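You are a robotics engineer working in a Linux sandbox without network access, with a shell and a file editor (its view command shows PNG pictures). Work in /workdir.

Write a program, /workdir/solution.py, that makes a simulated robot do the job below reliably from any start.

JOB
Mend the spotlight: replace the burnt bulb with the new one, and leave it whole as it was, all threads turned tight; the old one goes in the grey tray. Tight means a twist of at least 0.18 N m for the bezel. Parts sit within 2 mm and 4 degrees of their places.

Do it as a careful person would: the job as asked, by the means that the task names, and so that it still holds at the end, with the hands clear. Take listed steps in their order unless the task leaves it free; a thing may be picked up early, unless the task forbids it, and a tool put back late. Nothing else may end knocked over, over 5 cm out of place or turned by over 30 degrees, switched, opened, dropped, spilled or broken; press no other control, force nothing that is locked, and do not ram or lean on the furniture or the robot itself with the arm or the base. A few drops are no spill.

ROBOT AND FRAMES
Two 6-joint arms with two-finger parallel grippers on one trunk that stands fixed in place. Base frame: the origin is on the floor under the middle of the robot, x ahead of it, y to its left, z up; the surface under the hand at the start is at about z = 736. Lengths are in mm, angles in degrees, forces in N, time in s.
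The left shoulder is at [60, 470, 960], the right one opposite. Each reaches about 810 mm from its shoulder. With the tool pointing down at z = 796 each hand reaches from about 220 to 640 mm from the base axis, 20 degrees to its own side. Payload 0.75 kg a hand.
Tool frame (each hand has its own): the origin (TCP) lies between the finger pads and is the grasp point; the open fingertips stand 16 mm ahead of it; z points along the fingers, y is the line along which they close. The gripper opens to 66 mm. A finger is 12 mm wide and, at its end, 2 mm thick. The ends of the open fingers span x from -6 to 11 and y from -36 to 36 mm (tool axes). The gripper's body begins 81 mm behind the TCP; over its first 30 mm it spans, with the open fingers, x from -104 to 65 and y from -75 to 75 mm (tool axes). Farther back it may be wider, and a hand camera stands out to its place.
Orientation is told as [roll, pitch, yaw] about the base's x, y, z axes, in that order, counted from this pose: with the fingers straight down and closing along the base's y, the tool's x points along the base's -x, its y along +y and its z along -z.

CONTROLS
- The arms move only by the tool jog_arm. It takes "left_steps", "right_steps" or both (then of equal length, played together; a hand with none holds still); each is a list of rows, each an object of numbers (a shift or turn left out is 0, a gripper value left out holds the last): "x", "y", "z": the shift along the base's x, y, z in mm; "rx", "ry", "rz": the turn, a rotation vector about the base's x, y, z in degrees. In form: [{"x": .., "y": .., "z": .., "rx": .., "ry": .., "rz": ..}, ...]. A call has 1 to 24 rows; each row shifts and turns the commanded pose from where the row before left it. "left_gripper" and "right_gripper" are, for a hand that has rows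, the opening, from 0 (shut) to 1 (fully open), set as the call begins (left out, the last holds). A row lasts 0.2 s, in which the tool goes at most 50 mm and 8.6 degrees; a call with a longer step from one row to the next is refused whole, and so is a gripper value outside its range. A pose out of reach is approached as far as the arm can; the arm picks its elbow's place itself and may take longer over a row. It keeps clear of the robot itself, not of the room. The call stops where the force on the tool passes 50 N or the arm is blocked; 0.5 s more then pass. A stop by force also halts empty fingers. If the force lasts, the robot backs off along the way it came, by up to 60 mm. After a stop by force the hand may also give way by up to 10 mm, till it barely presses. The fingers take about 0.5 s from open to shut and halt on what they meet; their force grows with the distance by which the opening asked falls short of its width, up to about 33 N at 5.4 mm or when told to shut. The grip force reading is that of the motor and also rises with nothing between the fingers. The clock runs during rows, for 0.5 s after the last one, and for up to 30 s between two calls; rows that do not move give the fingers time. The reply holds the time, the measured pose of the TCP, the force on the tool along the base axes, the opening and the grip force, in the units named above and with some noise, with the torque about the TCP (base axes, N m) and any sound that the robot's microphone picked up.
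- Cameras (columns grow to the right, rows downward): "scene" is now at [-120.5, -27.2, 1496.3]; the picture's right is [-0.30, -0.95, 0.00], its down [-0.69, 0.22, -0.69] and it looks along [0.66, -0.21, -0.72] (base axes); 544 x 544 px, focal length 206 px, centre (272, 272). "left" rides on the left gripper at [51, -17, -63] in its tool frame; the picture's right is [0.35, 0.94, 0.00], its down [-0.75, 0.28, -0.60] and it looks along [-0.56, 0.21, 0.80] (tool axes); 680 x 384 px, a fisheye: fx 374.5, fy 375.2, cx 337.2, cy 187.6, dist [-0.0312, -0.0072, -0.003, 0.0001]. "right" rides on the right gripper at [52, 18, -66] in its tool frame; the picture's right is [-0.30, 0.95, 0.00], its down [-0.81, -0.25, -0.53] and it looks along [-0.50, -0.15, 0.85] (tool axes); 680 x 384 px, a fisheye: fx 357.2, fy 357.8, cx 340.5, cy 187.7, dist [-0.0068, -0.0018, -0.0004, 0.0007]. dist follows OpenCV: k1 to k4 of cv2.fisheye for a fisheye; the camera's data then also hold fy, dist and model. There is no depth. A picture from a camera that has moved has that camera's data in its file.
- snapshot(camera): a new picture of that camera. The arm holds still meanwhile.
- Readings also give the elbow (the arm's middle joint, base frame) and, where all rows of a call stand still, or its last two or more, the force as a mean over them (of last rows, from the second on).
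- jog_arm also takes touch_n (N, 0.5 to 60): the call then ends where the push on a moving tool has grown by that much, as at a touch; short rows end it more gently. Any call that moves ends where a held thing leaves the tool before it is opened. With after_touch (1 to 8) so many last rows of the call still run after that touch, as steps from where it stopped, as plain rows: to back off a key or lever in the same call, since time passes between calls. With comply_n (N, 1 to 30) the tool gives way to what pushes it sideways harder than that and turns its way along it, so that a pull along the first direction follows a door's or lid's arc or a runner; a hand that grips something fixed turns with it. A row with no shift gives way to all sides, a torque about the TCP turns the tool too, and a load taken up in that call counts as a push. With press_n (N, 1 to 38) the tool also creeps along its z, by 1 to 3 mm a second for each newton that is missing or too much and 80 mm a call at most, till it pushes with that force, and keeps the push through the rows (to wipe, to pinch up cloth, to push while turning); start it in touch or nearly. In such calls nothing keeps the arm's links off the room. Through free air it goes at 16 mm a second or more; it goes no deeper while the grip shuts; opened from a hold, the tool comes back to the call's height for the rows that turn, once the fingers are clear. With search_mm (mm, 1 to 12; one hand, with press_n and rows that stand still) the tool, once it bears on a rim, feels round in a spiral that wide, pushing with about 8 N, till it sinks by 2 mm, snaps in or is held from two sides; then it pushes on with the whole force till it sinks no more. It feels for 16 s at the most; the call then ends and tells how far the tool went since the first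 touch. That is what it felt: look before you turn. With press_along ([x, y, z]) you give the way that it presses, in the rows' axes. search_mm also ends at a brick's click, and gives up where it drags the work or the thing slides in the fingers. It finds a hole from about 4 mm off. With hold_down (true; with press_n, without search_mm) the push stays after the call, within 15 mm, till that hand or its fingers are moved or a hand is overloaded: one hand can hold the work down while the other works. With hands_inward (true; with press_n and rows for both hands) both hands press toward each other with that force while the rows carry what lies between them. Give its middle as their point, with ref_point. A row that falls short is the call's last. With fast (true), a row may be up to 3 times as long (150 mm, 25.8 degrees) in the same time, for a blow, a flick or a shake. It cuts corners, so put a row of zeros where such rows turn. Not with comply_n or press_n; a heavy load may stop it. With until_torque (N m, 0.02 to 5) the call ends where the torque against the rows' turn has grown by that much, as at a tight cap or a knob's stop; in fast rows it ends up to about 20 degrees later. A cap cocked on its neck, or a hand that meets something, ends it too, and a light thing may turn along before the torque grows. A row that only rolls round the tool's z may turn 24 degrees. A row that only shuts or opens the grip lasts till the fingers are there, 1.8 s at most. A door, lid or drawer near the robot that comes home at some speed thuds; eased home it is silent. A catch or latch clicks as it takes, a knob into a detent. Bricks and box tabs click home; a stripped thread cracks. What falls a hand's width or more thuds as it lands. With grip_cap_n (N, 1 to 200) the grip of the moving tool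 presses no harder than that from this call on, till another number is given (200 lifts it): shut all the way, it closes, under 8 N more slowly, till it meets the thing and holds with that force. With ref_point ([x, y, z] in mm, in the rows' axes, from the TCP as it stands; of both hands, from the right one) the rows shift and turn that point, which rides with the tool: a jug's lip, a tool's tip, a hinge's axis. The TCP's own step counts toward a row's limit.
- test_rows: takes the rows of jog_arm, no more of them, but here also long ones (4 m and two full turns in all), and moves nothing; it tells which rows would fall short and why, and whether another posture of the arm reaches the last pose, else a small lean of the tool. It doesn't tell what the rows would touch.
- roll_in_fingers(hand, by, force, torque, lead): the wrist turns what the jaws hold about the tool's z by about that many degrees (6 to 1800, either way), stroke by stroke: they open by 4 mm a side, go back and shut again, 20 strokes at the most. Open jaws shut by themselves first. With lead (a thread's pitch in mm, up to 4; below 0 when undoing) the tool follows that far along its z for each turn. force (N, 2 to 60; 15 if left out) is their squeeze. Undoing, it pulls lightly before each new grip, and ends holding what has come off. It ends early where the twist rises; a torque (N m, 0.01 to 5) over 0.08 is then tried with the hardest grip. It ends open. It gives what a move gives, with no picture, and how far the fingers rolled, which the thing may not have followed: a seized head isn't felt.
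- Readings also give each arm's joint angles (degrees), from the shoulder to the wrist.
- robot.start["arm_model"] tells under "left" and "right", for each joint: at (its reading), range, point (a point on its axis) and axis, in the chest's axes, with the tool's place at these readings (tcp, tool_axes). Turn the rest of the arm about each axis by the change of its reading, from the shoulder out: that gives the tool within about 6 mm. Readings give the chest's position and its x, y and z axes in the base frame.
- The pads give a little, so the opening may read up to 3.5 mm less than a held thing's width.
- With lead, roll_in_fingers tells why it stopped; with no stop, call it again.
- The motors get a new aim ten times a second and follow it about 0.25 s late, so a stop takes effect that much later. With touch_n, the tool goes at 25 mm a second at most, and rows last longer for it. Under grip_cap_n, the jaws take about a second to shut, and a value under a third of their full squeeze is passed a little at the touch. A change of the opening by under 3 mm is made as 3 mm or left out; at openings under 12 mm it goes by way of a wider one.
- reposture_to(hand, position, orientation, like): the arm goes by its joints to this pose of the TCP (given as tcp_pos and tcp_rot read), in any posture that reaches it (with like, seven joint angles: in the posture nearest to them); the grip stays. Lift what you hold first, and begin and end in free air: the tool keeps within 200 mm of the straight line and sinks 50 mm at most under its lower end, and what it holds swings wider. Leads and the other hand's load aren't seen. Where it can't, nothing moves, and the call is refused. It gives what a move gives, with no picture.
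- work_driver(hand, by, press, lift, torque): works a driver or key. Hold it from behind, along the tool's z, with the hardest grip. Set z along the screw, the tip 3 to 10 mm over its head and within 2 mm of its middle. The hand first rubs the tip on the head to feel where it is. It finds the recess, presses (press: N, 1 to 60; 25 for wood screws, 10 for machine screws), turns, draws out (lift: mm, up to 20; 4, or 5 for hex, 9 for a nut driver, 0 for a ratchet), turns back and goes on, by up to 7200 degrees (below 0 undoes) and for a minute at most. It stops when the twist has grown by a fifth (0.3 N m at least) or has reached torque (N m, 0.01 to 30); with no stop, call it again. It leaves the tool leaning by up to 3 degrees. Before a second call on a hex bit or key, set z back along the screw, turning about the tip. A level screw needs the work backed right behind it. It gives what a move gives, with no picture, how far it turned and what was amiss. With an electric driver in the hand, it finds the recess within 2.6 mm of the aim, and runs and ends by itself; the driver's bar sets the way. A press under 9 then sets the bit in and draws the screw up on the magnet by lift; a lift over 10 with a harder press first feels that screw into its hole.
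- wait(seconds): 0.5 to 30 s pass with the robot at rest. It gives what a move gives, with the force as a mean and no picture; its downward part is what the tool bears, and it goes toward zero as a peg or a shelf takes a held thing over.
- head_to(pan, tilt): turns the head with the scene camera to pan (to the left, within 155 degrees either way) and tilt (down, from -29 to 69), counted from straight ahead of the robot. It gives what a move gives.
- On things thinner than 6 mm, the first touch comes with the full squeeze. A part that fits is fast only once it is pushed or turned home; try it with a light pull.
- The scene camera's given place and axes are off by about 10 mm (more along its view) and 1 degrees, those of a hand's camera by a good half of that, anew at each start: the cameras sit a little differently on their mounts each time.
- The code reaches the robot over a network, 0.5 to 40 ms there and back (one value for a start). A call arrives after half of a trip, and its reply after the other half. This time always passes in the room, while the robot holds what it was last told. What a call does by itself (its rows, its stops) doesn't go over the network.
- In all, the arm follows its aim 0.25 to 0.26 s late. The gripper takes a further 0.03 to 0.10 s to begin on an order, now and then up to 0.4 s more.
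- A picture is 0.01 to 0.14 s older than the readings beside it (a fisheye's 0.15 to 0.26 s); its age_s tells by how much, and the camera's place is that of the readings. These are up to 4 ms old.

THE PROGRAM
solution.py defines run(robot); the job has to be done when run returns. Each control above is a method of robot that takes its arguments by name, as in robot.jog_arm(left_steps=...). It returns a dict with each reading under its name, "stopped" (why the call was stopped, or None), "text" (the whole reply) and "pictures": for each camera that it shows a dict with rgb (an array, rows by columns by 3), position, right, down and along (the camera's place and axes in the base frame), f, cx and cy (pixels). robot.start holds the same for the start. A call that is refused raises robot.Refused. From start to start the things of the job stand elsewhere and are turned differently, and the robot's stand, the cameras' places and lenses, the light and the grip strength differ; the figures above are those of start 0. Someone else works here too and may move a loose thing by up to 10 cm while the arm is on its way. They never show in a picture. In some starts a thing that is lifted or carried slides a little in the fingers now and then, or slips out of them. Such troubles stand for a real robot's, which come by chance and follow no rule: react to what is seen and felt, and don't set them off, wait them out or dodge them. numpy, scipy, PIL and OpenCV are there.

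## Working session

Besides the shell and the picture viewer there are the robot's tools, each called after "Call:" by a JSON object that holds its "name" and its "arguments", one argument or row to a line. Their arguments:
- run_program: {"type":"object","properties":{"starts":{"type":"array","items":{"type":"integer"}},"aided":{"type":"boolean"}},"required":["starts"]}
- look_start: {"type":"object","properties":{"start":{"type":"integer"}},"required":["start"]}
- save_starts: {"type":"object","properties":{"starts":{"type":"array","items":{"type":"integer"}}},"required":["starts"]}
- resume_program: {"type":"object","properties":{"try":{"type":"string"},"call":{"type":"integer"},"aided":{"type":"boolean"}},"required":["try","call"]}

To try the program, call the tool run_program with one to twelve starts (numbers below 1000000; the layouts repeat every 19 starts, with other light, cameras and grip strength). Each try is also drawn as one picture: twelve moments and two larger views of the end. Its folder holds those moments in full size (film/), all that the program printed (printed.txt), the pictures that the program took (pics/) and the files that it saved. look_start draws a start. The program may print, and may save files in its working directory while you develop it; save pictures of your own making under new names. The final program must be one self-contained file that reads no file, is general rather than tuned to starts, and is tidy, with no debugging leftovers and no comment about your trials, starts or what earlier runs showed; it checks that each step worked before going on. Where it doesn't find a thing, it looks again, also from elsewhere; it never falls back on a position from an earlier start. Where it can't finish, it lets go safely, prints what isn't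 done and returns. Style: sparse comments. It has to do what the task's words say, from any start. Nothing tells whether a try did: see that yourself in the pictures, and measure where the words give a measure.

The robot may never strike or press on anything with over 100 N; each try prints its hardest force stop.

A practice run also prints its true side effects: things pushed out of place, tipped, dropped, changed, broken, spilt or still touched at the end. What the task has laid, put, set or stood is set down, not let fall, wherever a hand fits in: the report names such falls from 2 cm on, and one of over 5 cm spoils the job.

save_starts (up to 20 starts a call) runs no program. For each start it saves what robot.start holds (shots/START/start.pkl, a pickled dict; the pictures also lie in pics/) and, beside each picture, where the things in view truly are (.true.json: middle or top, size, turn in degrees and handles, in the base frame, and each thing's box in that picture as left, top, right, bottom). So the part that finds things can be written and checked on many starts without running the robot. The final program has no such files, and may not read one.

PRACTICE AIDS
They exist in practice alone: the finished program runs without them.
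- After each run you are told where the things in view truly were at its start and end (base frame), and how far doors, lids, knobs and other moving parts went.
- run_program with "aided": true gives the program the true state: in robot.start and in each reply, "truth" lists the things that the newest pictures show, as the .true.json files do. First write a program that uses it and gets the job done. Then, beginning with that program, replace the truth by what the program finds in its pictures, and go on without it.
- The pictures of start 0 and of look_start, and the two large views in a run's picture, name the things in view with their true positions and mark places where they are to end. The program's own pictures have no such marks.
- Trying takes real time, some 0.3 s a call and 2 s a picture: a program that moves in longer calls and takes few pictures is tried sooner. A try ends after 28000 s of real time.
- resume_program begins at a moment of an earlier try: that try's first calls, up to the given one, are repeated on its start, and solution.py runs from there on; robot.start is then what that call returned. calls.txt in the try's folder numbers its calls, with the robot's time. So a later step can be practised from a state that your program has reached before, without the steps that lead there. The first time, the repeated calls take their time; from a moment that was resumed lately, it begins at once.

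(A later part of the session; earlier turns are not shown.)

View /workdir/dev/m.png

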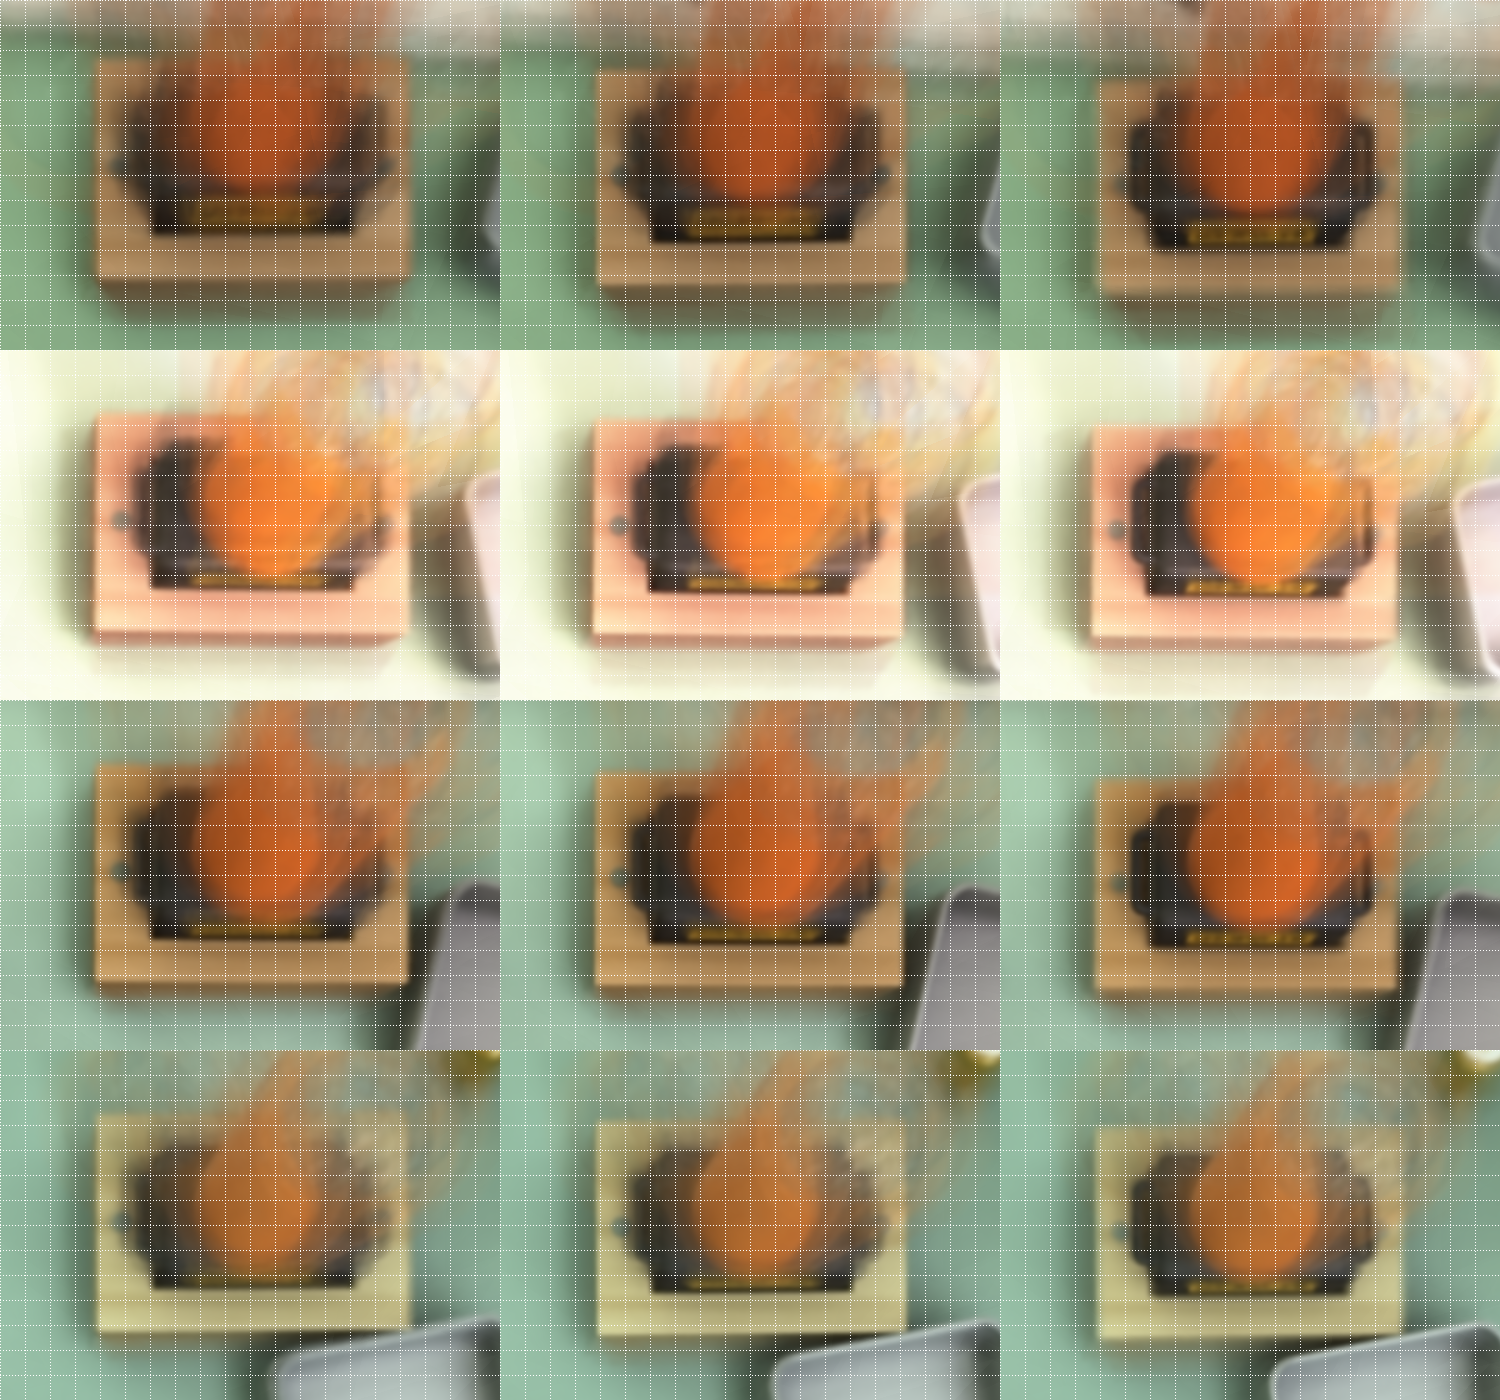

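```bash
cd /workdir/dev; ls -la . src; cat mk.sh; cat src/00_head.py src/10_arm.py
```

```text
.:
total 6412
drwxr-xr-x 3 agent agent    4096 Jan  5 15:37 .
drwxr-xr-x 8 agent agent    4096 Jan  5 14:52 ..
-rw-r--r-- 1 agent agent     684 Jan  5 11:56 a1.py
-rw-r--r-- 1 agent agent     923 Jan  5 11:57 a2.py
-rw-r--r-- 1 agent agent    1278 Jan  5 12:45 a3.py
-rw-r--r-- 1 agent agent    1135 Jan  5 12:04 a4.py
-rw-r--r-- 1 agent agent    3313 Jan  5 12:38 a5.py
-rw-r--r-- 1 agent agent     788 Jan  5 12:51 a6.py
-rw-r--r-- 1 agent agent     410 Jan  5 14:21 a7.py
-rw-r--r-- 1 agent agent     705 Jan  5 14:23 a8.py
-rw-r--r-- 1 agent agent    4964 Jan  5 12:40 ba.py
-rw-r--r-- 1 agent agent  534938 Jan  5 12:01 ba_004_start1_left.pkl
-rw-r--r-- 1 agent agent  730058 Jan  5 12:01 ba_004_start1_right.pkl
-rw-r--r-- 1 agent agent  670946 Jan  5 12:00 ba_004_start6_left.pkl
-rw-r--r-- 1 agent agent  547130 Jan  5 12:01 ba_004_start6_right.pkl
-rw-r--r-- 1 agent agent  613730 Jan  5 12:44 ba_009_start0_left.pkl
-rw-r--r-- 1 agent agent  568274 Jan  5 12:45 ba_009_start13_right.pkl
-rw-r--r-- 1 agent agent  434522 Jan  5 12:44 ba_009_start16_left.pkl
-rw-r--r-- 1 agent agent   17948 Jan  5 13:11 cal_004_start1_left.pkl
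-rw-r--r-- 1 agent agent   13268 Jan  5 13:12 cal_004_start1_right.pkl
-rw-r--r-- 1 agent agent   20348 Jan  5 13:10 cal_004_start6_left.pkl
-rw-r--r-- 1 agent agent   15836 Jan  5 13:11 cal_004_start6_right.pkl
-rw-r--r-- 1 agent agent   20540 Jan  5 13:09 cal_009_start0_left.pkl
-rw-r--r-- 1 agent agent   16100 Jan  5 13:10 cal_009_start13_right.pkl
-rw-r--r-- 1 agent agent   11396 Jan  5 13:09 cal_009_start16_left.pkl
-rw-r--r-- 1 agent agent    4147 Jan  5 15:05 cal_011_start16_left.pkl
-rw-r--r-- 1 agent agent    3787 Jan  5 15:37 cal_014_start16_left.pkl
-rw-r--r-- 1 agent agent    1250 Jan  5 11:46 e1.py
-rw-r--r-- 1 agent agent     718 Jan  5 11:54 e2.py
-rw-r--r-- 1 agent agent     942 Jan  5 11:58 e3.py
-rw-r--r-- 1 agent agent    1079 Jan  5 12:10 e4.py
-rw-r--r-- 1 agent agent     745 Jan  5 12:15 e5.py
-rw-r--r-- 1 agent agent    1016 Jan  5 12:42 e6.py
-rw-r--r-- 1 agent agent    3661 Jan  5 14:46 gn.py
-rw-r--r-- 1 agent agent    1257 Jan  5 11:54 kin.py
-rw-r--r-- 1 agent agent    2681 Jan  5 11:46 lib0.py
-rw-r--r-- 1 agent agent     482 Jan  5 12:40 logs.py
-rw-r--r-- 1 agent agent 2144387 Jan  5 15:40 m.png
-rwxr-xr-x 1 agent agent     133 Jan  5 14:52 mk.sh
-rw-r--r-- 1 agent agent     849 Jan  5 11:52 mont.py
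-rw-r--r-- 1 agent agent     614 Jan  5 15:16 moves.py
-rw-r--r-- 1 agent agent    2747 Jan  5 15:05 off.py
-rw-r--r-- 1 agent agent    1260 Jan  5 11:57 plot.py
-rw-r--r-- 1 agent agent    2351 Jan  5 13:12 prof.py
drwxr-xr-x 2 agent agent    4096 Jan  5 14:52 src
-rw-r--r-- 1 agent agent     295 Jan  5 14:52 t1.py
-rw-r--r-- 1 agent agent     816 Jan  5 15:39 t2.py
-rw-r--r-- 1 agent agent    1452 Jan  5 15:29 t3.py
-rw-r--r-- 1 agent agent     879 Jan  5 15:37 t4.py
-rw-r--r-- 1 agent agent     856 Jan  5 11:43 truth.py
-rw-r--r-- 1 agent agent     266 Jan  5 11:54 txt.py
-rw-r--r-- 1 agent agent    1184 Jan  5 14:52 x1.py
-rw-r--r-- 1 agent agent    1381 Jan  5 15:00 x2.py
-rw-r--r-- 1 agent agent    3620 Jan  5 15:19 x3.py
-rw-r--r-- 1 agent agent    1161 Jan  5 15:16 x4.py
-rw-r--r-- 1 agent agent    1981 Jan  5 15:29 x5.py
-rw-r--r-- 1 agent agent    3101 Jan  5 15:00 x_common.py

src:
total 56
drwxr-xr-x 2 agent agent  4096 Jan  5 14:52 .
drwxr-xr-x 3 agent agent  4096 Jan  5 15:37 ..
-rw-r--r-- 1 agent agent  1142 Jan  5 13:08 00_head.py
-rw-r--r-- 1 agent agent  8306 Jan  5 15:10 10_arm.py
-rw-r--r-- 1 agent agent 10601 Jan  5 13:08 20_cam.py
-rw-r--r-- 1 agent agent  8667 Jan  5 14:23 30_solid.py
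-rw-r--r-- 1 agent agent   637 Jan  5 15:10 35_shapes.py
-rw-r--r-- 1 agent agent  1517 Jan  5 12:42 99_dev.py
#!/bin/bash
cd /workdir/dev; cat src/[0-8]*.py "$@" src/99_dev.py > /workdir/solution.py; python3 -m py_compile /workdir/solution.py
"""Mends the spotlight: opens it, swaps the bulb and closes it again."""
import itertools

import cv2
import numpy as np
from scipy import ndimage, sparse
from scipy.spatial.transform import Rotation

UP = np.array([0.0, 0.0, 1.0])
FINGERS_DOWN = np.diag([-1.0, 1.0, -1.0])
OPEN = 66.0
TIP = 15.4


class Trouble(Exception):
    """A step that did not work."""


def turn(vector):
    return Rotation.from_rotvec(np.asarray(vector, float), degrees=True).as_matrix()


def turn_of(matrix):
    return Rotation.from_matrix(matrix).as_rotvec(degrees=True)


def norm(v):
    return np.linalg.norm(v, axis=-1)


def unit(v):
    return v / (norm(v)[..., None] + 1e-12)


def angle(a, b):
    return np.degrees(np.arctan2(norm(np.cross(a, b)), np.sum(a * b, -1)))


def wrap(degrees):
    return (degrees + 180) % 360 - 180


def heading(degrees):
    a = np.radians(degrees)
    return np.stack([np.cos(a), np.sin(a), 0 * a], -1)


def facing(yaw, lean=0.0, roll=0.0):
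    """Tool axes with the camera looking toward yaw and the fingers leaning that way."""
    return turn([0, 0, yaw]) @ turn([0, -lean, 0]) @ turn([roll, 0, 0]) @ FINGERS_DOWN


class Arm:
    """One arm, steered joint by joint so that the friction of each can be allowed for."""

    JOINTS = [0, 1, 3, 4, 5, 6]
    BAND = np.array([0.1, 1.25, 0.33, 0.15, 0.18, 0.2])

    def __init__(self, robot, side):
        self.robot, self.side = robot, side
        model = robot.start["arm_model"][side]
        chest = np.array(robot.start["chest position"])
        self.zero = np.array(model["at"])[self.JOINTS]
        self.limits = np.array(model["range"])[self.JOINTS]
        self.points = np.array(model["point"])[self.JOINTS] + chest
        self.axes = unit(np.array(model["axis"])[self.JOINTS])
        self.tool = np.array(model["tcp"]) + chest, turn(turn_of(np.array(model["tool_axes"]).T))
        self.shoulder = self.points[1]
        self.offset = np.zeros(6)
        self.band = self.BAND.copy()
        self.sag = np.array([0, -1.2, 0, 0, 0, 0.0])
        self.way = np.zeros(6)
        self.read(robot.start)
        self.aim = self.q.copy()
        place, axes = Picture(robot.start["pictures"][side]).told
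        self.mount = self.given_mount = (place - self.told[0]) @ self.told[1], self.told[1].T @ axes

    def chain(self, q):
        """TCP, tool axes and Jacobian (per degree) at these joint angles."""
        R, t, axes, points = np.eye(3), np.zeros(3), [], []
        for axis, point, change in zip(self.axes, self.points, np.radians(q - self.zero)):
            axes.append(R @ axis)
            points.append(R @ point + t)
            Q = cv2.Rodrigues(axis * change)[0]
            t, R = t + R @ (point - Q @ point), R @ Q
        p, axes = R @ self.tool[0] + t, np.array(axes)
        return p, R @ self.tool[1], np.vstack([np.radians(np.cross(axes, p - points)).T, axes.T])

    def pose(self, q=None):
        return self.chain((self.q if q is None else q) + self.offset)[:2]

    def solve(self, p, R, q=None):
        """Joint readings that give this true pose, or None."""
        q = (self.q if q is None else q).copy()
        for _ in range(40):
            at, axes, J = self.chain(q + self.offset)
            error = np.r_[p - at, turn_of(R @ axes.T)]
            if np.abs(error).max() < 0.005:
                inside = (q > self.limits[:, 0] + 3) & (q < self.limits[:, 1] - 3)
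                return q if inside.all() else None
            step = np.linalg.solve(J.T @ J + 1e-4 * np.eye(6), J.T @ error)
            q += step * min(1, 15 / np.abs(step).max())
            q[2] = max(q[2], 26.0)
        return None

    def stretch(self, p, R):
        return norm(p - 200 * R[:, 2] - self.shoulder)

    def reaches(self, p, R, most=590.0):
        q = self.solve(p, R, self.guess(p, R)) if 370 < self.stretch(p, R) < most else None
        return q is not None and q[4] > 20 and abs(q[3]) < 80 and abs(q[5]) < 160

    def guess(self, p, R):
        sense, out = -np.sign(self.shoulder[1]), self.bearing(p)
        return np.array([sense * out, 40, 65, 0, 70, sense * wrap(out - np.degrees(np.arctan2(-R[1, 0], -R[0, 0])))])

    def bearing(self, p):
        return np.degrees(np.arctan2(p[1] - self.shoulder[1], p[0] - self.shoulder[0]))

    def read(self, reply):
        get = lambda name: np.array(reply[f"{self.side}_{name}"], float)
        q = get("joint angles")[self.JOINTS]
        self.told = get("tcp_pos"), Rotation.from_euler("xyz", get("tcp_rot"), degrees=True).as_matrix() @ FINGERS_DOWN
        p, R, J = self.chain(q)
        A = np.vstack([J, np.eye(6)])
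        self.q = q + np.linalg.lstsq(A, np.r_[self.told[0] - p, turn_of(self.told[1] @ R.T), np.zeros(6)], rcond=None)[0]
        self.width, self.squeeze = float(get("width")), float(get("grasp_force"))
        self.force, self.torque = get("ft_force"), get("ft_torque")

    def play(self, aims, width=None, **options):
        """Sends joint aims, one a row."""
        for first in range(0, len(aims), 24):
            rows, (p0, R0, _) = [], self.chain(self.aim)
            for aim in aims[first:first + 24]:
                p, R, _ = self.chain(aim)
                rows.append(dict(zip(("x", "y", "z", "rx", "ry", "rz"), map(float, np.r_[p - p0, turn_of(R @ R0.T)]))))
                p0, R0, self.aim = p, R, aim.copy()
            if width is not None:
                options[self.side + "_gripper"] = float(np.clip(width / OPEN, 0, 1))
            reply = self.robot.jog_arm(**{self.side + "_steps": rows}, **options)
            self.read(reply)
            if reply["stopped"]:
                self.aim, self.way = self.q.copy(), np.zeros(6)
                raise Trouble(f"the {self.side} arm was stopped: {reply['stopped']}")

    def load(self, q):
        p, R, _ = self.chain(q)
        return np.array([1, (200 + norm((p - 200 * R[:, 2] - self.shoulder)[:2])) / 700, 1, 1, 1, 1])

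    def lead(self, q, way):
        return (self.sag + way * self.band) * self.load(q)

    def follow(self, path, rest=1, free=True, **options):
        """Runs through joint angles, leading each joint by its sag and friction, and learns these in free air."""
        start, aims, aim, last, run = self.q, [], self.aim, self.q, np.zeros(6)
        for q in path:
            moves = np.abs(q - last) > 0.015
            way = np.where(moves, np.sign(q - last), self.way)
            turned = way != self.way
            if turned.any():
                aim = np.where(turned, last + self.lead(last, 0.8 * way), aim)
                aims.append(aim)
            run = np.where(turned, 0, run) + np.where(moves, np.abs(q - last), 0)
            aim = np.where(moves, q + self.lead(q, way), aim)
            aims.append(aim)
            last, self.way = np.where(moves, q, last), way
        self.play(aims + [aim] * rest, **options)
        if free:
            miss = np.where(run > 0, last - self.q, 0) / self.load(last)
            miss *= np.clip(0.3 + np.abs(miss), 0, 0.9)
            wider = np.clip(self.band + 0.4 * miss * self.way, 0.5 * self.BAND, 1.8 * self.BAND) - self.band
            self.band += wider
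            self.sag += miss - wider * self.way

    def line(self, p, R, step, twist=6.0):
        p0, R0 = self.pose()
        rotation = turn_of(R @ R0.T)
        count = int(max(norm(p - p0) / step, norm(rotation) / twist)) + 1
        path = [self.q]
        for part in np.arange(1, count + 1) / count:
            path.append(self.solve(p0 + part * (p - p0), turn(part * rotation) @ R0, path[-1]))
            if path[-1] is None:
                raise Trouble(f"the {self.side} arm does not reach")
        return path[1:]

    def move(self, p, R, step=20.0, **options):
        self.follow(self.line(p, R, step), **options)

    def nudge(self, p, R, **options):
        """One short step toward a pose, reversing only the joints that have to."""
        at, axes, J = self.chain(self.q + self.offset)
        weight = np.array([1, 1, 0.6, 1.2, 1.2, 0.6])
        A, b = J * weight[:, None], np.r_[p - at, turn_of(R @ axes.T)] * weight
        best = None
        for used in itertools.product((0, 1), repeat=6):
            B = A * used
            step = np.linalg.solve(B.T @ B + 0.02 * np.eye(6), B.T @ b)
            cost = norm(B @ step - b) ** 2 + 0.02 * step @ step
            cost += np.sum((norm(A.T) * used * np.where(step * self.way > 0, 0.02, 0.03 + 0.08 * self.band)) ** 2)
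            if best is None or cost < best[0]:
                best = cost, step
        self.follow([self.q + best[1]], **options)

    def settle(self, p, R, within=0.5, tries=6):
        for _ in range(tries):
            at, axes = self.pose()
            if norm((p - at) * [1, 1, 0.6]) < within and norm(turn_of(R @ axes.T)) < 0.5 + within:
                return
            self.nudge(p, R)


    def grip(self, width, **options):
        self.play([self.aim] * 2, width, **options)

    def snap(self):
        return Picture(self.robot.snapshot(camera=self.side)["pictures"][self.side], self)

    def reposture(self, q):
        """Goes to joint angles in a way that leaves the robot's commanded pose exactly known."""
        p, R, _ = self.chain(q)
        angles = Rotation.from_matrix(R @ FINGERS_DOWN).as_euler("xyz", degrees=True)
        self.read(self.robot.reposture_to(hand=self.side, position=p.tolist(), orientation=angles.tolist(), like=np.insert(q, 2, 0).tolist()))
        self.aim, self.way = q.copy(), np.zeros(6)
```

```bash
cd /workdir/dev; cat src/20_cam.py src/30_solid.py src/35_shapes.py src/99_dev.py
```

```text
def sample(image, pixels):
    flat = pixels.reshape(-1, 2).astype(np.float32)
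    count = len(flat)
    flat = np.resize(flat, (count // 1000 + 1, 1000, 2))
    values = cv2.remap(image, flat, None, cv2.INTER_LINEAR, borderMode=cv2.BORDER_REPLICATE)
    return values.reshape((-1,) + image.shape[2:])[:count].reshape(pixels.shape[:-1] + image.shape[2:])


def finger_edges(width):
    """The three edges that outline each fingertip in the hand camera, in tool axes."""
    far, near = np.array([-1.7, width / 2, TIP]), np.array([8.3, width / 2, TIP])
    outer = near + [0, 1.6, 0]
    edges = np.array([(far + [-6.6, 0, -30], far), (far, near), (outer, outer + [6.1, 12.8, -30])])
    return np.array([edges, edges[:, ::-1] * [1, -1, 1]])


class Picture:
    """A picture with the means to go between its pixels and the room."""

    def __init__(self, data, arm=None):
        self.rgb, self.arm = np.ascontiguousarray(data["rgb"], np.uint8), arm
        self.size = np.array(self.rgb.shape[1::-1])
        self.focal = np.array([data["f"], data.get("fy", data["f"])], float)
        self.centre = np.array([data["cx"], data["cy"]], float)
        self.bend = np.r_[np.array(data["dist"])[::-1], 1] if data.get("model") == "fisheye" else None
        self.told = np.array(data["position"], float), turn(turn_of(np.array([data[k] for k in ("right", "down", "along")]).T))
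        if arm:
            self.q, self.width = arm.q.copy(), arm.width
        self.soft = cv2.GaussianBlur(self.rgb.astype(np.float32), (0, 0), 0.8)
        self.locate()

    def locate(self):
        self.place, self.axes = self.told
        if self.arm:
            self.tcp, self.tool = self.arm.pose(self.q)
            self.place, self.axes = self.tcp + self.tool @ self.arm.mount[0], self.tool @ self.arm.mount[1]

    def lens(self, local):
        if self.bend is None:
            return self.centre + self.focal * local[..., :2] / np.maximum(local[..., 2:], 1e-3)
        side = norm(local[..., :2]) + 1e-9
        theta = np.minimum(np.arctan2(side, local[..., 2]), 1.45)
        return self.centre + self.focal * local[..., :2] * (theta * np.polyval(self.bend, theta ** 2) / side)[..., None]

    def sight(self, pixels):
        flat = (pixels - self.centre) / self.focal
        side = norm(flat)[..., None] + 1e-9
        theta = np.arctan(side)
        if self.bend is not None:
            for _ in range(12):
                theta = side / np.polyval(self.bend, theta ** 2)
        return np.concatenate([flat / side * np.sin(theta), np.cos(theta)], -1)

    def project(self, points):
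        return self.lens((points - self.place) @ self.axes)

    def rays(self, pixels):
        return self.sight(pixels) @ self.axes.T

    def shows(self, points, margin=5.0):
        """Which points lie inside the picture and are not behind a finger."""
        pixels = self.project(points)
        seen = ((pixels > margin) & (pixels < self.size - 1 - margin)).all(-1)
        if self.arm:
            seen &= norm((pixels - self.centre) / self.focal) < 1.0
            eye, local = self.arm.mount[0], (points - self.tcp) @ self.tool
            rays = unit(local - eye)
            for edges in finger_edges(self.width):
                normals = unit(np.cross(edges[:, 0] - eye, edges[:, 1] - eye))
                covered = (rays @ normals.T > -margin / self.focal[0]).all(-1)
                seen &= ~covered | (np.abs(local[..., 1]) < self.width / 2 - 0.5) & (local[..., 2] < TIP)
        return seen


def fit_fingers(pictures, mount, spread):
    """Corrects the camera's mount by the outline of the fingers; gives the correction and its weight."""
    picture = pictures[0]
    bright = np.array([p.soft.max(2) for p in pictures])
    mean = bright.mean(0)
    high = np.percentile(bright, 75, axis=0)
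    dark = (high < np.percentile(high, 12) + 45).astype(np.float32)
    edges = finger_edges(picture.width).reshape(-1, 2, 3)
    along = np.linspace(0.15, 0.85, 10)[:, None, None]
    points = (edges[:, 0] + along * (edges[:, 1] - edges[:, 0])).reshape(-1, 3)
    tangents = np.tile(unit(edges[:, 1] - edges[:, 0]), (10, 1))

    def outline(change, points=points):
        return picture.lens((points - mount[0] - change[:3]) @ turn(change[3:]) @ mount[1])

    def outward(change):
        return unit(outline(change, points + 0.1 * tangents) - outline(change))[:, ::-1] * [1, -1]

    shifts = np.array(list(itertools.product(np.arange(-18, 18.1, 1.5), repeat=3)))
    pixels, normals = picture.lens((points - mount[0] - shifts[:, None]) @ mount[1]), outward(np.zeros(6))
    blurred = cv2.GaussianBlur(dark, (0, 0), 3)
    contrast = (sample(blurred, pixels - 5 * normals) - sample(blurred, pixels + 5 * normals)).mean(1)
    change = np.r_[shifts[contrast.argmax()], 0, 0, 0]
    for reach in (9, 6, 4, 3):
        pixels, normals, steps = outline(change), outward(change), np.arange(-reach, reach + 0.01, 0.1)
        line = pixels[:, None] + steps[:, None] * normals[:, None]
        off = steps[(sample(mean, line + normals[:, None]) - sample(mean, line - normals[:, None])).argmax(1)]
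        weight = 0.3 / (1 + (3 * off / reach) ** 2) ** 2
        J = np.array([np.sum((outline(change + d) - pixels) * normals, 1) / 0.01 for d in 0.01 * np.eye(6)]).T
        information = J.T * weight @ J
        change += np.linalg.solve(information + np.diag(spread ** -2), J.T * weight @ off - change / spread ** 2)
    if np.median(np.abs(off)) > 1.2:
        raise Trouble("the fingers were not made out in the hand camera")
    dbg("fingers", change, contrast.max(), np.median(np.abs(off)))
    return change, information, dark


def match_features(pictures, hidden):
    """Features followed through the pictures: the picture, track and ray of each sighting."""
    sift, found = cv2.SIFT_create(1500, contrastThreshold=0.02, enable_precise_upscale=True), []
    for picture in pictures:
        keys, looks = sift.detectAndCompute(cv2.cvtColor(picture.rgb, cv2.COLOR_RGB2GRAY), (~hidden).astype(np.uint8))
        small = [i for i, key in enumerate(keys) if key.size < 12]
        if len(small) < 30:
            found.append((np.zeros((0, 3)), np.zeros((0, 128))))
        else:
            found.append((picture.sight(np.array([keys[i].pt for i in small])), unit(np.sqrt(looks[small]))))
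    first, links = np.cumsum([0] + [len(rays) for rays, _ in found]), []
    for i, j in itertools.combinations(np.nonzero(np.diff(first))[0], 2):
        apart = 1 - found[i][1] @ found[j][1].T
        nearest, two = apart.argmin(1), np.partition(apart, 1, 1)
        a = np.nonzero((two[:, 0] < 0.6 * two[:, 1]) & (apart.argmin(0)[nearest] == np.arange(len(nearest))))[0]
        if len(a) < 18:
            continue
        u, v = found[i][0][a], found[j][0][nearest[a]]
        agree = cv2.findEssentialMat(u[:, :2] / u[:, 2:], v[:, :2] / v[:, 2:], np.eye(3), cv2.RANSAC, 0.999, 0.004)[1]
        if agree is not None and agree.sum() >= 14:
            a = a[agree.ravel() > 0]
            links.append(np.c_[a + first[i], nearest[a] + first[j]])
    if len(links) < len(pictures):
        raise Trouble("the pictures have too little in common to calibrate the arm")
    links = np.vstack(links)
    graph = sparse.coo_matrix((np.ones(len(links)), links.T), (first[-1], first[-1]))
    track = sparse.csgraph.connected_components(graph, directed=False)[1]
    keep = np.bincount(track)[track] >= 3
    view = np.repeat(np.arange(len(found)), np.diff(first))
    return view[keep], np.unique(track[keep], return_inverse=True)[1], np.vstack([rays for rays, _ in found])[keep]


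def calibrate(arm, pictures):
    """Finds the joints' zero errors and the camera's mount by bundle adjustment; gives the points seen."""
    mount = arm.given_mount
    spread = np.array([0.05, 1.0, 1.0, 4.0, 4.0, 4.0, 6.0, 6.0, 6.0, 0.5, 0.5, 0.5])
    by_fingers, information, dark = fit_fingers(pictures, mount, spread[6:])
    view, track, sights = match_features(pictures, ndimage.binary_dilation(dark, iterations=8))
    gather = sparse.coo_matrix((np.ones(len(track)), (track, np.arange(len(track))))).tocsr()
    total = lambda each: (gather @ each.reshape(len(track), -1)).reshape((-1,) + each.shape[1:])
    x, points = np.r_[np.zeros(6), by_fingers], None
    for tolerance in np.maximum(30 * 0.8 ** np.arange(32), 0.6):
        arm.offset, arm.mount = x[:6].copy(), (mount[0] + x[6:9], turn(x[9:]) @ mount[1])
        shifts, turns = np.zeros((2, len(pictures), 12, 3))
        for i, picture in enumerate(pictures):
            picture.locate()
            J = arm.chain(picture.q + arm.offset)[2]
            turns[i, :6], turns[i, 9:] = np.radians(J[3:].T), np.radians(picture.tool.T)
            shifts[i, :6], shifts[i, 6:9] = J[:3].T + np.cross(turns[i, :6], picture.place - picture.tcp), picture.tool.T
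        eyes = np.array([p.place for p in pictures])[view]
        rays = np.einsum("nij,nj->ni", np.array([p.axes for p in pictures])[view], sights)
        if points is None:
            across = np.eye(3) - 0.995 * rays[:, :, None] * rays[:, None]
            points = np.linalg.solve(total(across), total(across @ (eyes + 300 * rays)[..., None]))[..., 0]
        toward, far = unit(points[track] - eyes), norm(points[track] - eyes)
        error = 360 * (toward - rays)
        weight = (0.3 / (tolerance ** 2 + norm(error) ** 2) * (norm(error) < 8 * tolerance))[:, None, None]
        by_point = 360 * (np.eye(3) - toward[:, :, None] * toward[:, None]) / far[:, None, None]
        by_x = -shifts[view] @ by_point - 360 * np.cross(turns[view], rays[:, None])
        inverse = np.linalg.inv(total(weight * by_point @ by_point) + 1e-4 / tolerance ** 2 * np.eye(3))
        mixed, pull = total(weight * by_x @ by_point), total(weight * by_point @ error[..., None])
        H = np.einsum("nik,njk->ij", weight * by_x, by_x) - np.einsum("nik,njk->ij", mixed @ inverse, mixed) + np.diag(spread ** -2)
        g = np.einsum("nik,nk->i", weight * by_x, error) - (mixed @ inverse @ pull).sum(0)[:, 0] + x / spread ** 2
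        H[6:, 6:] += information
        g[6:] += information @ (x[6:] - by_fingers)
        step = -np.linalg.solve(H, g)
        x += step
        points -= np.clip((inverse @ (pull + (step @ mixed)[..., None]))[..., 0], -60, 60)
    good = total(1.0 * (norm(error) < 1.2))
    dbg("calib", x, "sd", np.sqrt(np.diag(np.linalg.inv(H)))[1:9], len(track), good.sum(), np.median(norm(error)))
    if good.sum() < 400 or np.median(norm(error)) > 1.5:
        raise Trouble("the arm's calibration did not settle")
    return points[(good >= 3) & (np.trace(inverse, axis1=1, axis2=2) < 40)]


class Shape:
    """A turned part: its section, the rims that show as edges and the walls that show in outline."""

    CELL = 0.25

    def __init__(self, name, section, rims, walls):
        self.name, self.section = name, np.array(section, float)
        self.rims, self.walls = np.array(rims, float), np.array(walls, float).reshape(-1, 2, 2)
        self.radius, self.height = self.section.max(0)
        self.low = self.section[:, 1].min()
        mirrored = np.vstack([self.section, self.section[::-1] * [-1, 1]]) - [-self.radius - 1, self.low - 1]
        filled = np.zeros((mirrored.max(0)[::-1] / self.CELL).astype(int) + 5, np.uint8)
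        for half in np.split(mirrored, 2):
            cv2.fillPoly(filled, [np.round(half / self.CELL).astype(np.int32)], 1)
        self.filled = cv2.erode(filled, np.ones((5, 5), np.uint8)) > 0

    def holds(self, points):
        row = np.clip((points[..., 2] - self.low + 1) / self.CELL + 0.5, 0, len(self.filled) - 1)
        column = np.minimum((norm(points[..., :2]) + self.radius + 1) / self.CELL + 0.5, self.filled.shape[1] - 1)
        return self.filled[row.astype(int), column.astype(int)]

    def edges(self, eye):
        points, tangents = [], []
        for radius, z in self.rims:
            around = np.linspace(0, 360, int(12 + 1.6 * radius), endpoint=False)
            points.append(radius * heading(around) + z * UP)
            tangents.append(heading(around + 90))
        for (r0, z0), (r1, z1) in self.walls:
            grazing = (r0 + (eye[2] - z0) * (r1 - r0) / (z1 - z0)) / (norm(eye[:2]) + 1e-9)
            count = int(abs(z1 - z0) / 3) + 1
            for side in (-1, 1) if abs(grazing) < 0.9 else ():
                out = heading(np.degrees(np.arctan2(eye[1], eye[0]) + side * np.arccos(grazing)))
                along = (r1 - r0) * out + (z1 - z0) * UP
                points.append(r0 * out + z0 * UP + (np.arange(count)[:, None] + 0.5) / count * along)
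                tangents.append(np.tile(unit(along), (count, 1)))
        return np.vstack(points), np.vstack(tangents)


def swing(a, b):
    """The shortest turn from direction a to direction b."""
    axis = np.cross(a, b)
    return turn(angle(a, b) * unit(axis if norm(axis) > 1e-9 else np.cross(a, [0.6, 0.8, 0.0])))


class Solid:
    """A shape at a place: the middle of its foot, its axis and its size."""

    def __init__(self, shape, foot, scale, axis=UP):
        self.shape, self.foot, self.scale, self.axis = shape, np.array(foot, float), scale, unit(np.array(axis, float))
        self.frame = swing(UP, self.axis)
        self.radius, self.height = shape.radius * scale, shape.height * scale
        self.tilt, self.match = angle(self.axis, UP), 0.0

    def at(self, level):
        return self.foot + level * self.scale * self.axis

    @property
    def middle(self):
        return self.at(self.shape.height / 2)

    def moved(self, shift, R=np.eye(3)):
        return Solid(self.shape, shift + R @ self.foot, self.scale, R @ self.axis)

    def changed(self, step):
        return Solid(self.shape, self.foot + step[:3], self.scale * (1 + step[6]), turn(step[3:6]) @ self.axis)

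    def local(self, points):
        return (points - self.foot) @ self.frame / self.scale

    def edges(self, picture, others=(), anywhere=False):
        """Points on the edges that the camera can see, with their directions."""
        points, tangents = self.shape.edges(self.local(picture.place))
        points, tangents = self.foot + self.scale * points @ self.frame.T, tangents @ self.frame.T
        steps = np.r_[0.8:8:0.8, 8:80:1.6]
        way = points[:, None] + steps[:, None] * unit(picture.place - points)[:, None]
        seen = np.ones(len(points), bool) if anywhere else picture.shows(points)
        for solid in (self, *others):
            seen &= ~solid.shape.holds(solid.local(way)).any(1)
        return points[seen], tangents[seen]


def across(picture, points, tangents):
    pixels = picture.project(points)
    return pixels, unit(picture.project(points + 0.1 * tangents) - pixels)[..., ::-1] * [1, -1]


def grain(picture, blur):
    """The direction of the picture's edges as a doubled angle, spread over some pixels."""
    gx, gy = (cv2.Sobel(picture.soft, -1, dx, 1 - dx) / 8 for dx in (1, 0))
    xx, yy, xy = (gx * gx).sum(2), (gy * gy).sum(2), (gx * gy).sum(2)
    doubled = np.dstack([xx - yy, 2 * xy]) / (xx + yy + 40)[..., None]
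    return cv2.GaussianBlur(doubled, (0, 0), blur) * np.float32(np.hypot(1, blur / 1.6))


def outline_scores(solid, pictures, shifts, slack, others=()):
    """How well the solid's edges lie on the pictures' edges at each shift."""
    total, count, whole = np.zeros(len(shifts)), np.zeros(len(shifts)), 1.0
    for picture in pictures:
        points, tangents = solid.edges(picture, others, anywhere=True)
        n = across(picture, points, tangents)[1]
        moved = points + shifts[:, None]
        seen = picture.shows(moved)
        blur = max(0.7, slack * picture.focal[0] / norm(solid.middle - picture.place))
        fits = sample(grain(picture, blur), picture.project(moved)) * np.c_[n[:, 0] ** 2 - n[:, 1] ** 2, 2 * n[:, 0] * n[:, 1]]
        total += (np.minimum(fits.sum(-1), 1) * seen).sum(1)
        count += seen.sum(1)
        whole = max(whole, len(points))
    return total / (count + 0.3 * whole)


def peaks(scores, shifts, count, apart):
    scores, best = scores.copy(), []
    while len(best) < count and np.isfinite(scores.max()):
        best.append(shifts[scores.argmax()])
        scores[norm(shifts - best[-1]) < apart] = -np.inf
    return best


def lattice(reach, step):
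    return step * np.array(list(itertools.product(*[np.arange(-int(r / step), int(r / step) + 1) for r in reach])), float)


def nearest_edges(picture, pixels, normals, reach):
    """For each pixel the offset of the likeliest edge along its normal, and how clear it is."""
    steps = np.arange(-np.ceil(reach) - 1.5, np.ceil(reach) + 1.51, 0.5)
    line, side = pixels[:, None] + steps[:, None] * normals[:, None], (normals[:, ::-1] * [1.5, -1.5])[:, None]
    left, right = sample(picture.soft, line + side), sample(picture.soft, line - side)
    colours = (left + right + sample(picture.soft, line)) / 3
    strength, steps = norm(colours[:, 2:] - colours[:, :-2]), steps[2:-2]
    before, here, after = strength[:, :-2], strength[:, 1:-1], strength[:, 2:]
    peak = (here >= before) & (here > after) & (here > 0.6 * norm(left - right)[:, 2:-2])
    clear = peak * here ** 2 / (here ** 2 + 12)
    best = (clear * here ** 0.3 * np.exp(-(steps / reach) ** 2)).argmax(1)
    b, h, a, clear = (v[np.arange(len(best)), best] for v in (before, here, after, clear))
    return steps[best] + np.clip(0.25 * (a - b) / np.maximum(2 * h - a - b, 1e-6), -0.25, 0.25), clear


def refine(solid, pictures, shift=(10, 10, 10), tilt=0.0, size=0.0, others=(), slack=2.5):
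    """Pulls the solid onto the pictures' edges; shift, tilt and size tell how freely."""
    spread = np.r_[shift, tilt, tilt, tilt, size] + 1e-5
    done = np.zeros(7)
    for reach in slack * np.array([1, 1, 0.7, 0.7, 0.5, 0.35, 0.25, 0.25]):
        H, g, hits, count = np.diag(spread ** -2), -done / spread ** 2, 0.0, 0
        for picture in pictures:
            points, tangents = solid.edges(picture, others)
            if len(points) < 5:
                continue
            pixels, normals = across(picture, points, tangents)
            span = max(2.0, reach * picture.focal[0] / norm(solid.middle - picture.place))
            off, clear = nearest_edges(picture, pixels, normals, span)
            slope = np.array([np.sum((picture.project(points + d) - pixels) * normals, 1) for d in 0.1 * np.eye(3)]).T * 10
            lever = points - solid.foot
            J = np.c_[slope, np.radians(np.cross(lever, slope)), np.sum(lever * slope, 1)]
            weight = clear / (1 + (off / (0.6 * span)) ** 2) ** 2 / span ** 2
            H, g = H + J.T * weight @ J, g + J.T * weight @ off
            hits, count = hits + np.sum(clear * np.exp(-(off / (0.8 * span)) ** 2)), count + len(points)
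        step = np.linalg.solve(H, g)
        done += step
        solid = solid.changed(step)
    solid.match = hits / (count + 8)
    return solid


def fit(solid, pictures, reach, tilt=0.0, size=0.0, others=(), step=2.0, tries=4):
    """Finds the solid within reach of where it is given."""
    shifts = lattice(reach, step)
    starts = peaks(outline_scores(solid, pictures, shifts, step / 2, others), shifts, tries, 1.5 * step)
    fits = [refine(solid.moved(shift), pictures, reach, tilt, size, others) for shift in starts]
    return max(fits, key=lambda found: found.match)



BEZEL = Shape("bezel", [(23.5, 0), (27.6, 0), (27.5, 60), (25.6, 63), (19.4, 63), (19.4, 58.6), (23.5, 58.6)],
              [(27.6, 0), (27.5, 60), (25.6, 63), (19.4, 63), (19.4, 58.6)], [(27.6, 0), (27.5, 60)])
BULB = Shape("bulb", [(0, 0), (10.5, 0), (11.9, 1.3), (11.9, 20.2), (9.9, 22.2), (0, 22.2)],
             [(11.9, 1.3), (11.9, 20.2), (9.9, 22.2)], [(11.9, 1.3), (11.9, 20.2)])
REFLECTOR = Shape("reflector", [(13, 0), (16, 0), (16, 7), (22, 21), (22, 32), (19.3, 32), (19.3, 24), (5, 8), (13, 6)],
                  [(16, 0), (22, 32), (19.3, 32), (22, 39.4)], [(16, 0), (16, 7), (16, 7), (22, 21), (22, 21), (22, 39.4)])


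import pickle, traceback, time
np.set_printoptions(precision=2, suppress=True, linewidth=200)
class Tap:
    def __init__(s, robot):
        s._r = robot; s.start = robot.start; s.Refused = robot.Refused; s.log = []; s.truth = {}
        s.note('start', {}, robot.start)
    def note(s, name, kw, rep):
        for t in rep.get('truth') or []: s.truth[t['name']] = t
        s.log.append((name, kw, {**rep, 'pictures': {c: {k: v for k, v in p.items() if k != 'rgb'} for c, p in rep['pictures'].items()}}))
        ex = [l for l in rep['text'].split('\n') if not l.startswith(('left_', 'right_', 't:', 'chest', 'head', 'taken')) and 'joints allow' not in l]
        if ex: print('  [%d %s]' % (len(s.log) - 1, name), ex)
    def __getattr__(s, name):
        f = getattr(s._r, name)
        def g(**kw):
            rep = f(**kw); s.note(name, kw, rep); return rep
        return g
TAP = None
def dbg(*a):
    print('#%d' % (len(TAP.log) - 1), *[round(float(x), 2) if isinstance(x, (float, np.floating)) else x for x in a])
def tru(*names):
    for n in names:
        t = TAP.truth.get(n)
        if t: print('      true', n, t['centre'], 'yaw', t['yaw'], 'tilt', t['tilt'], t['foot_top_z'])
_run = run
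def run(robot):
    global TAP
    TAP = Tap(robot); t0 = time.process_time()
    try: _run(TAP)
    except Exception: print(traceback.format_exc()); raise
    finally:
        print('cpu', round(time.process_time() - t0))
        if type(robot).__name__ != 'Replay': pickle.dump(TAP.log, open('log.pkl', 'wb'))
```

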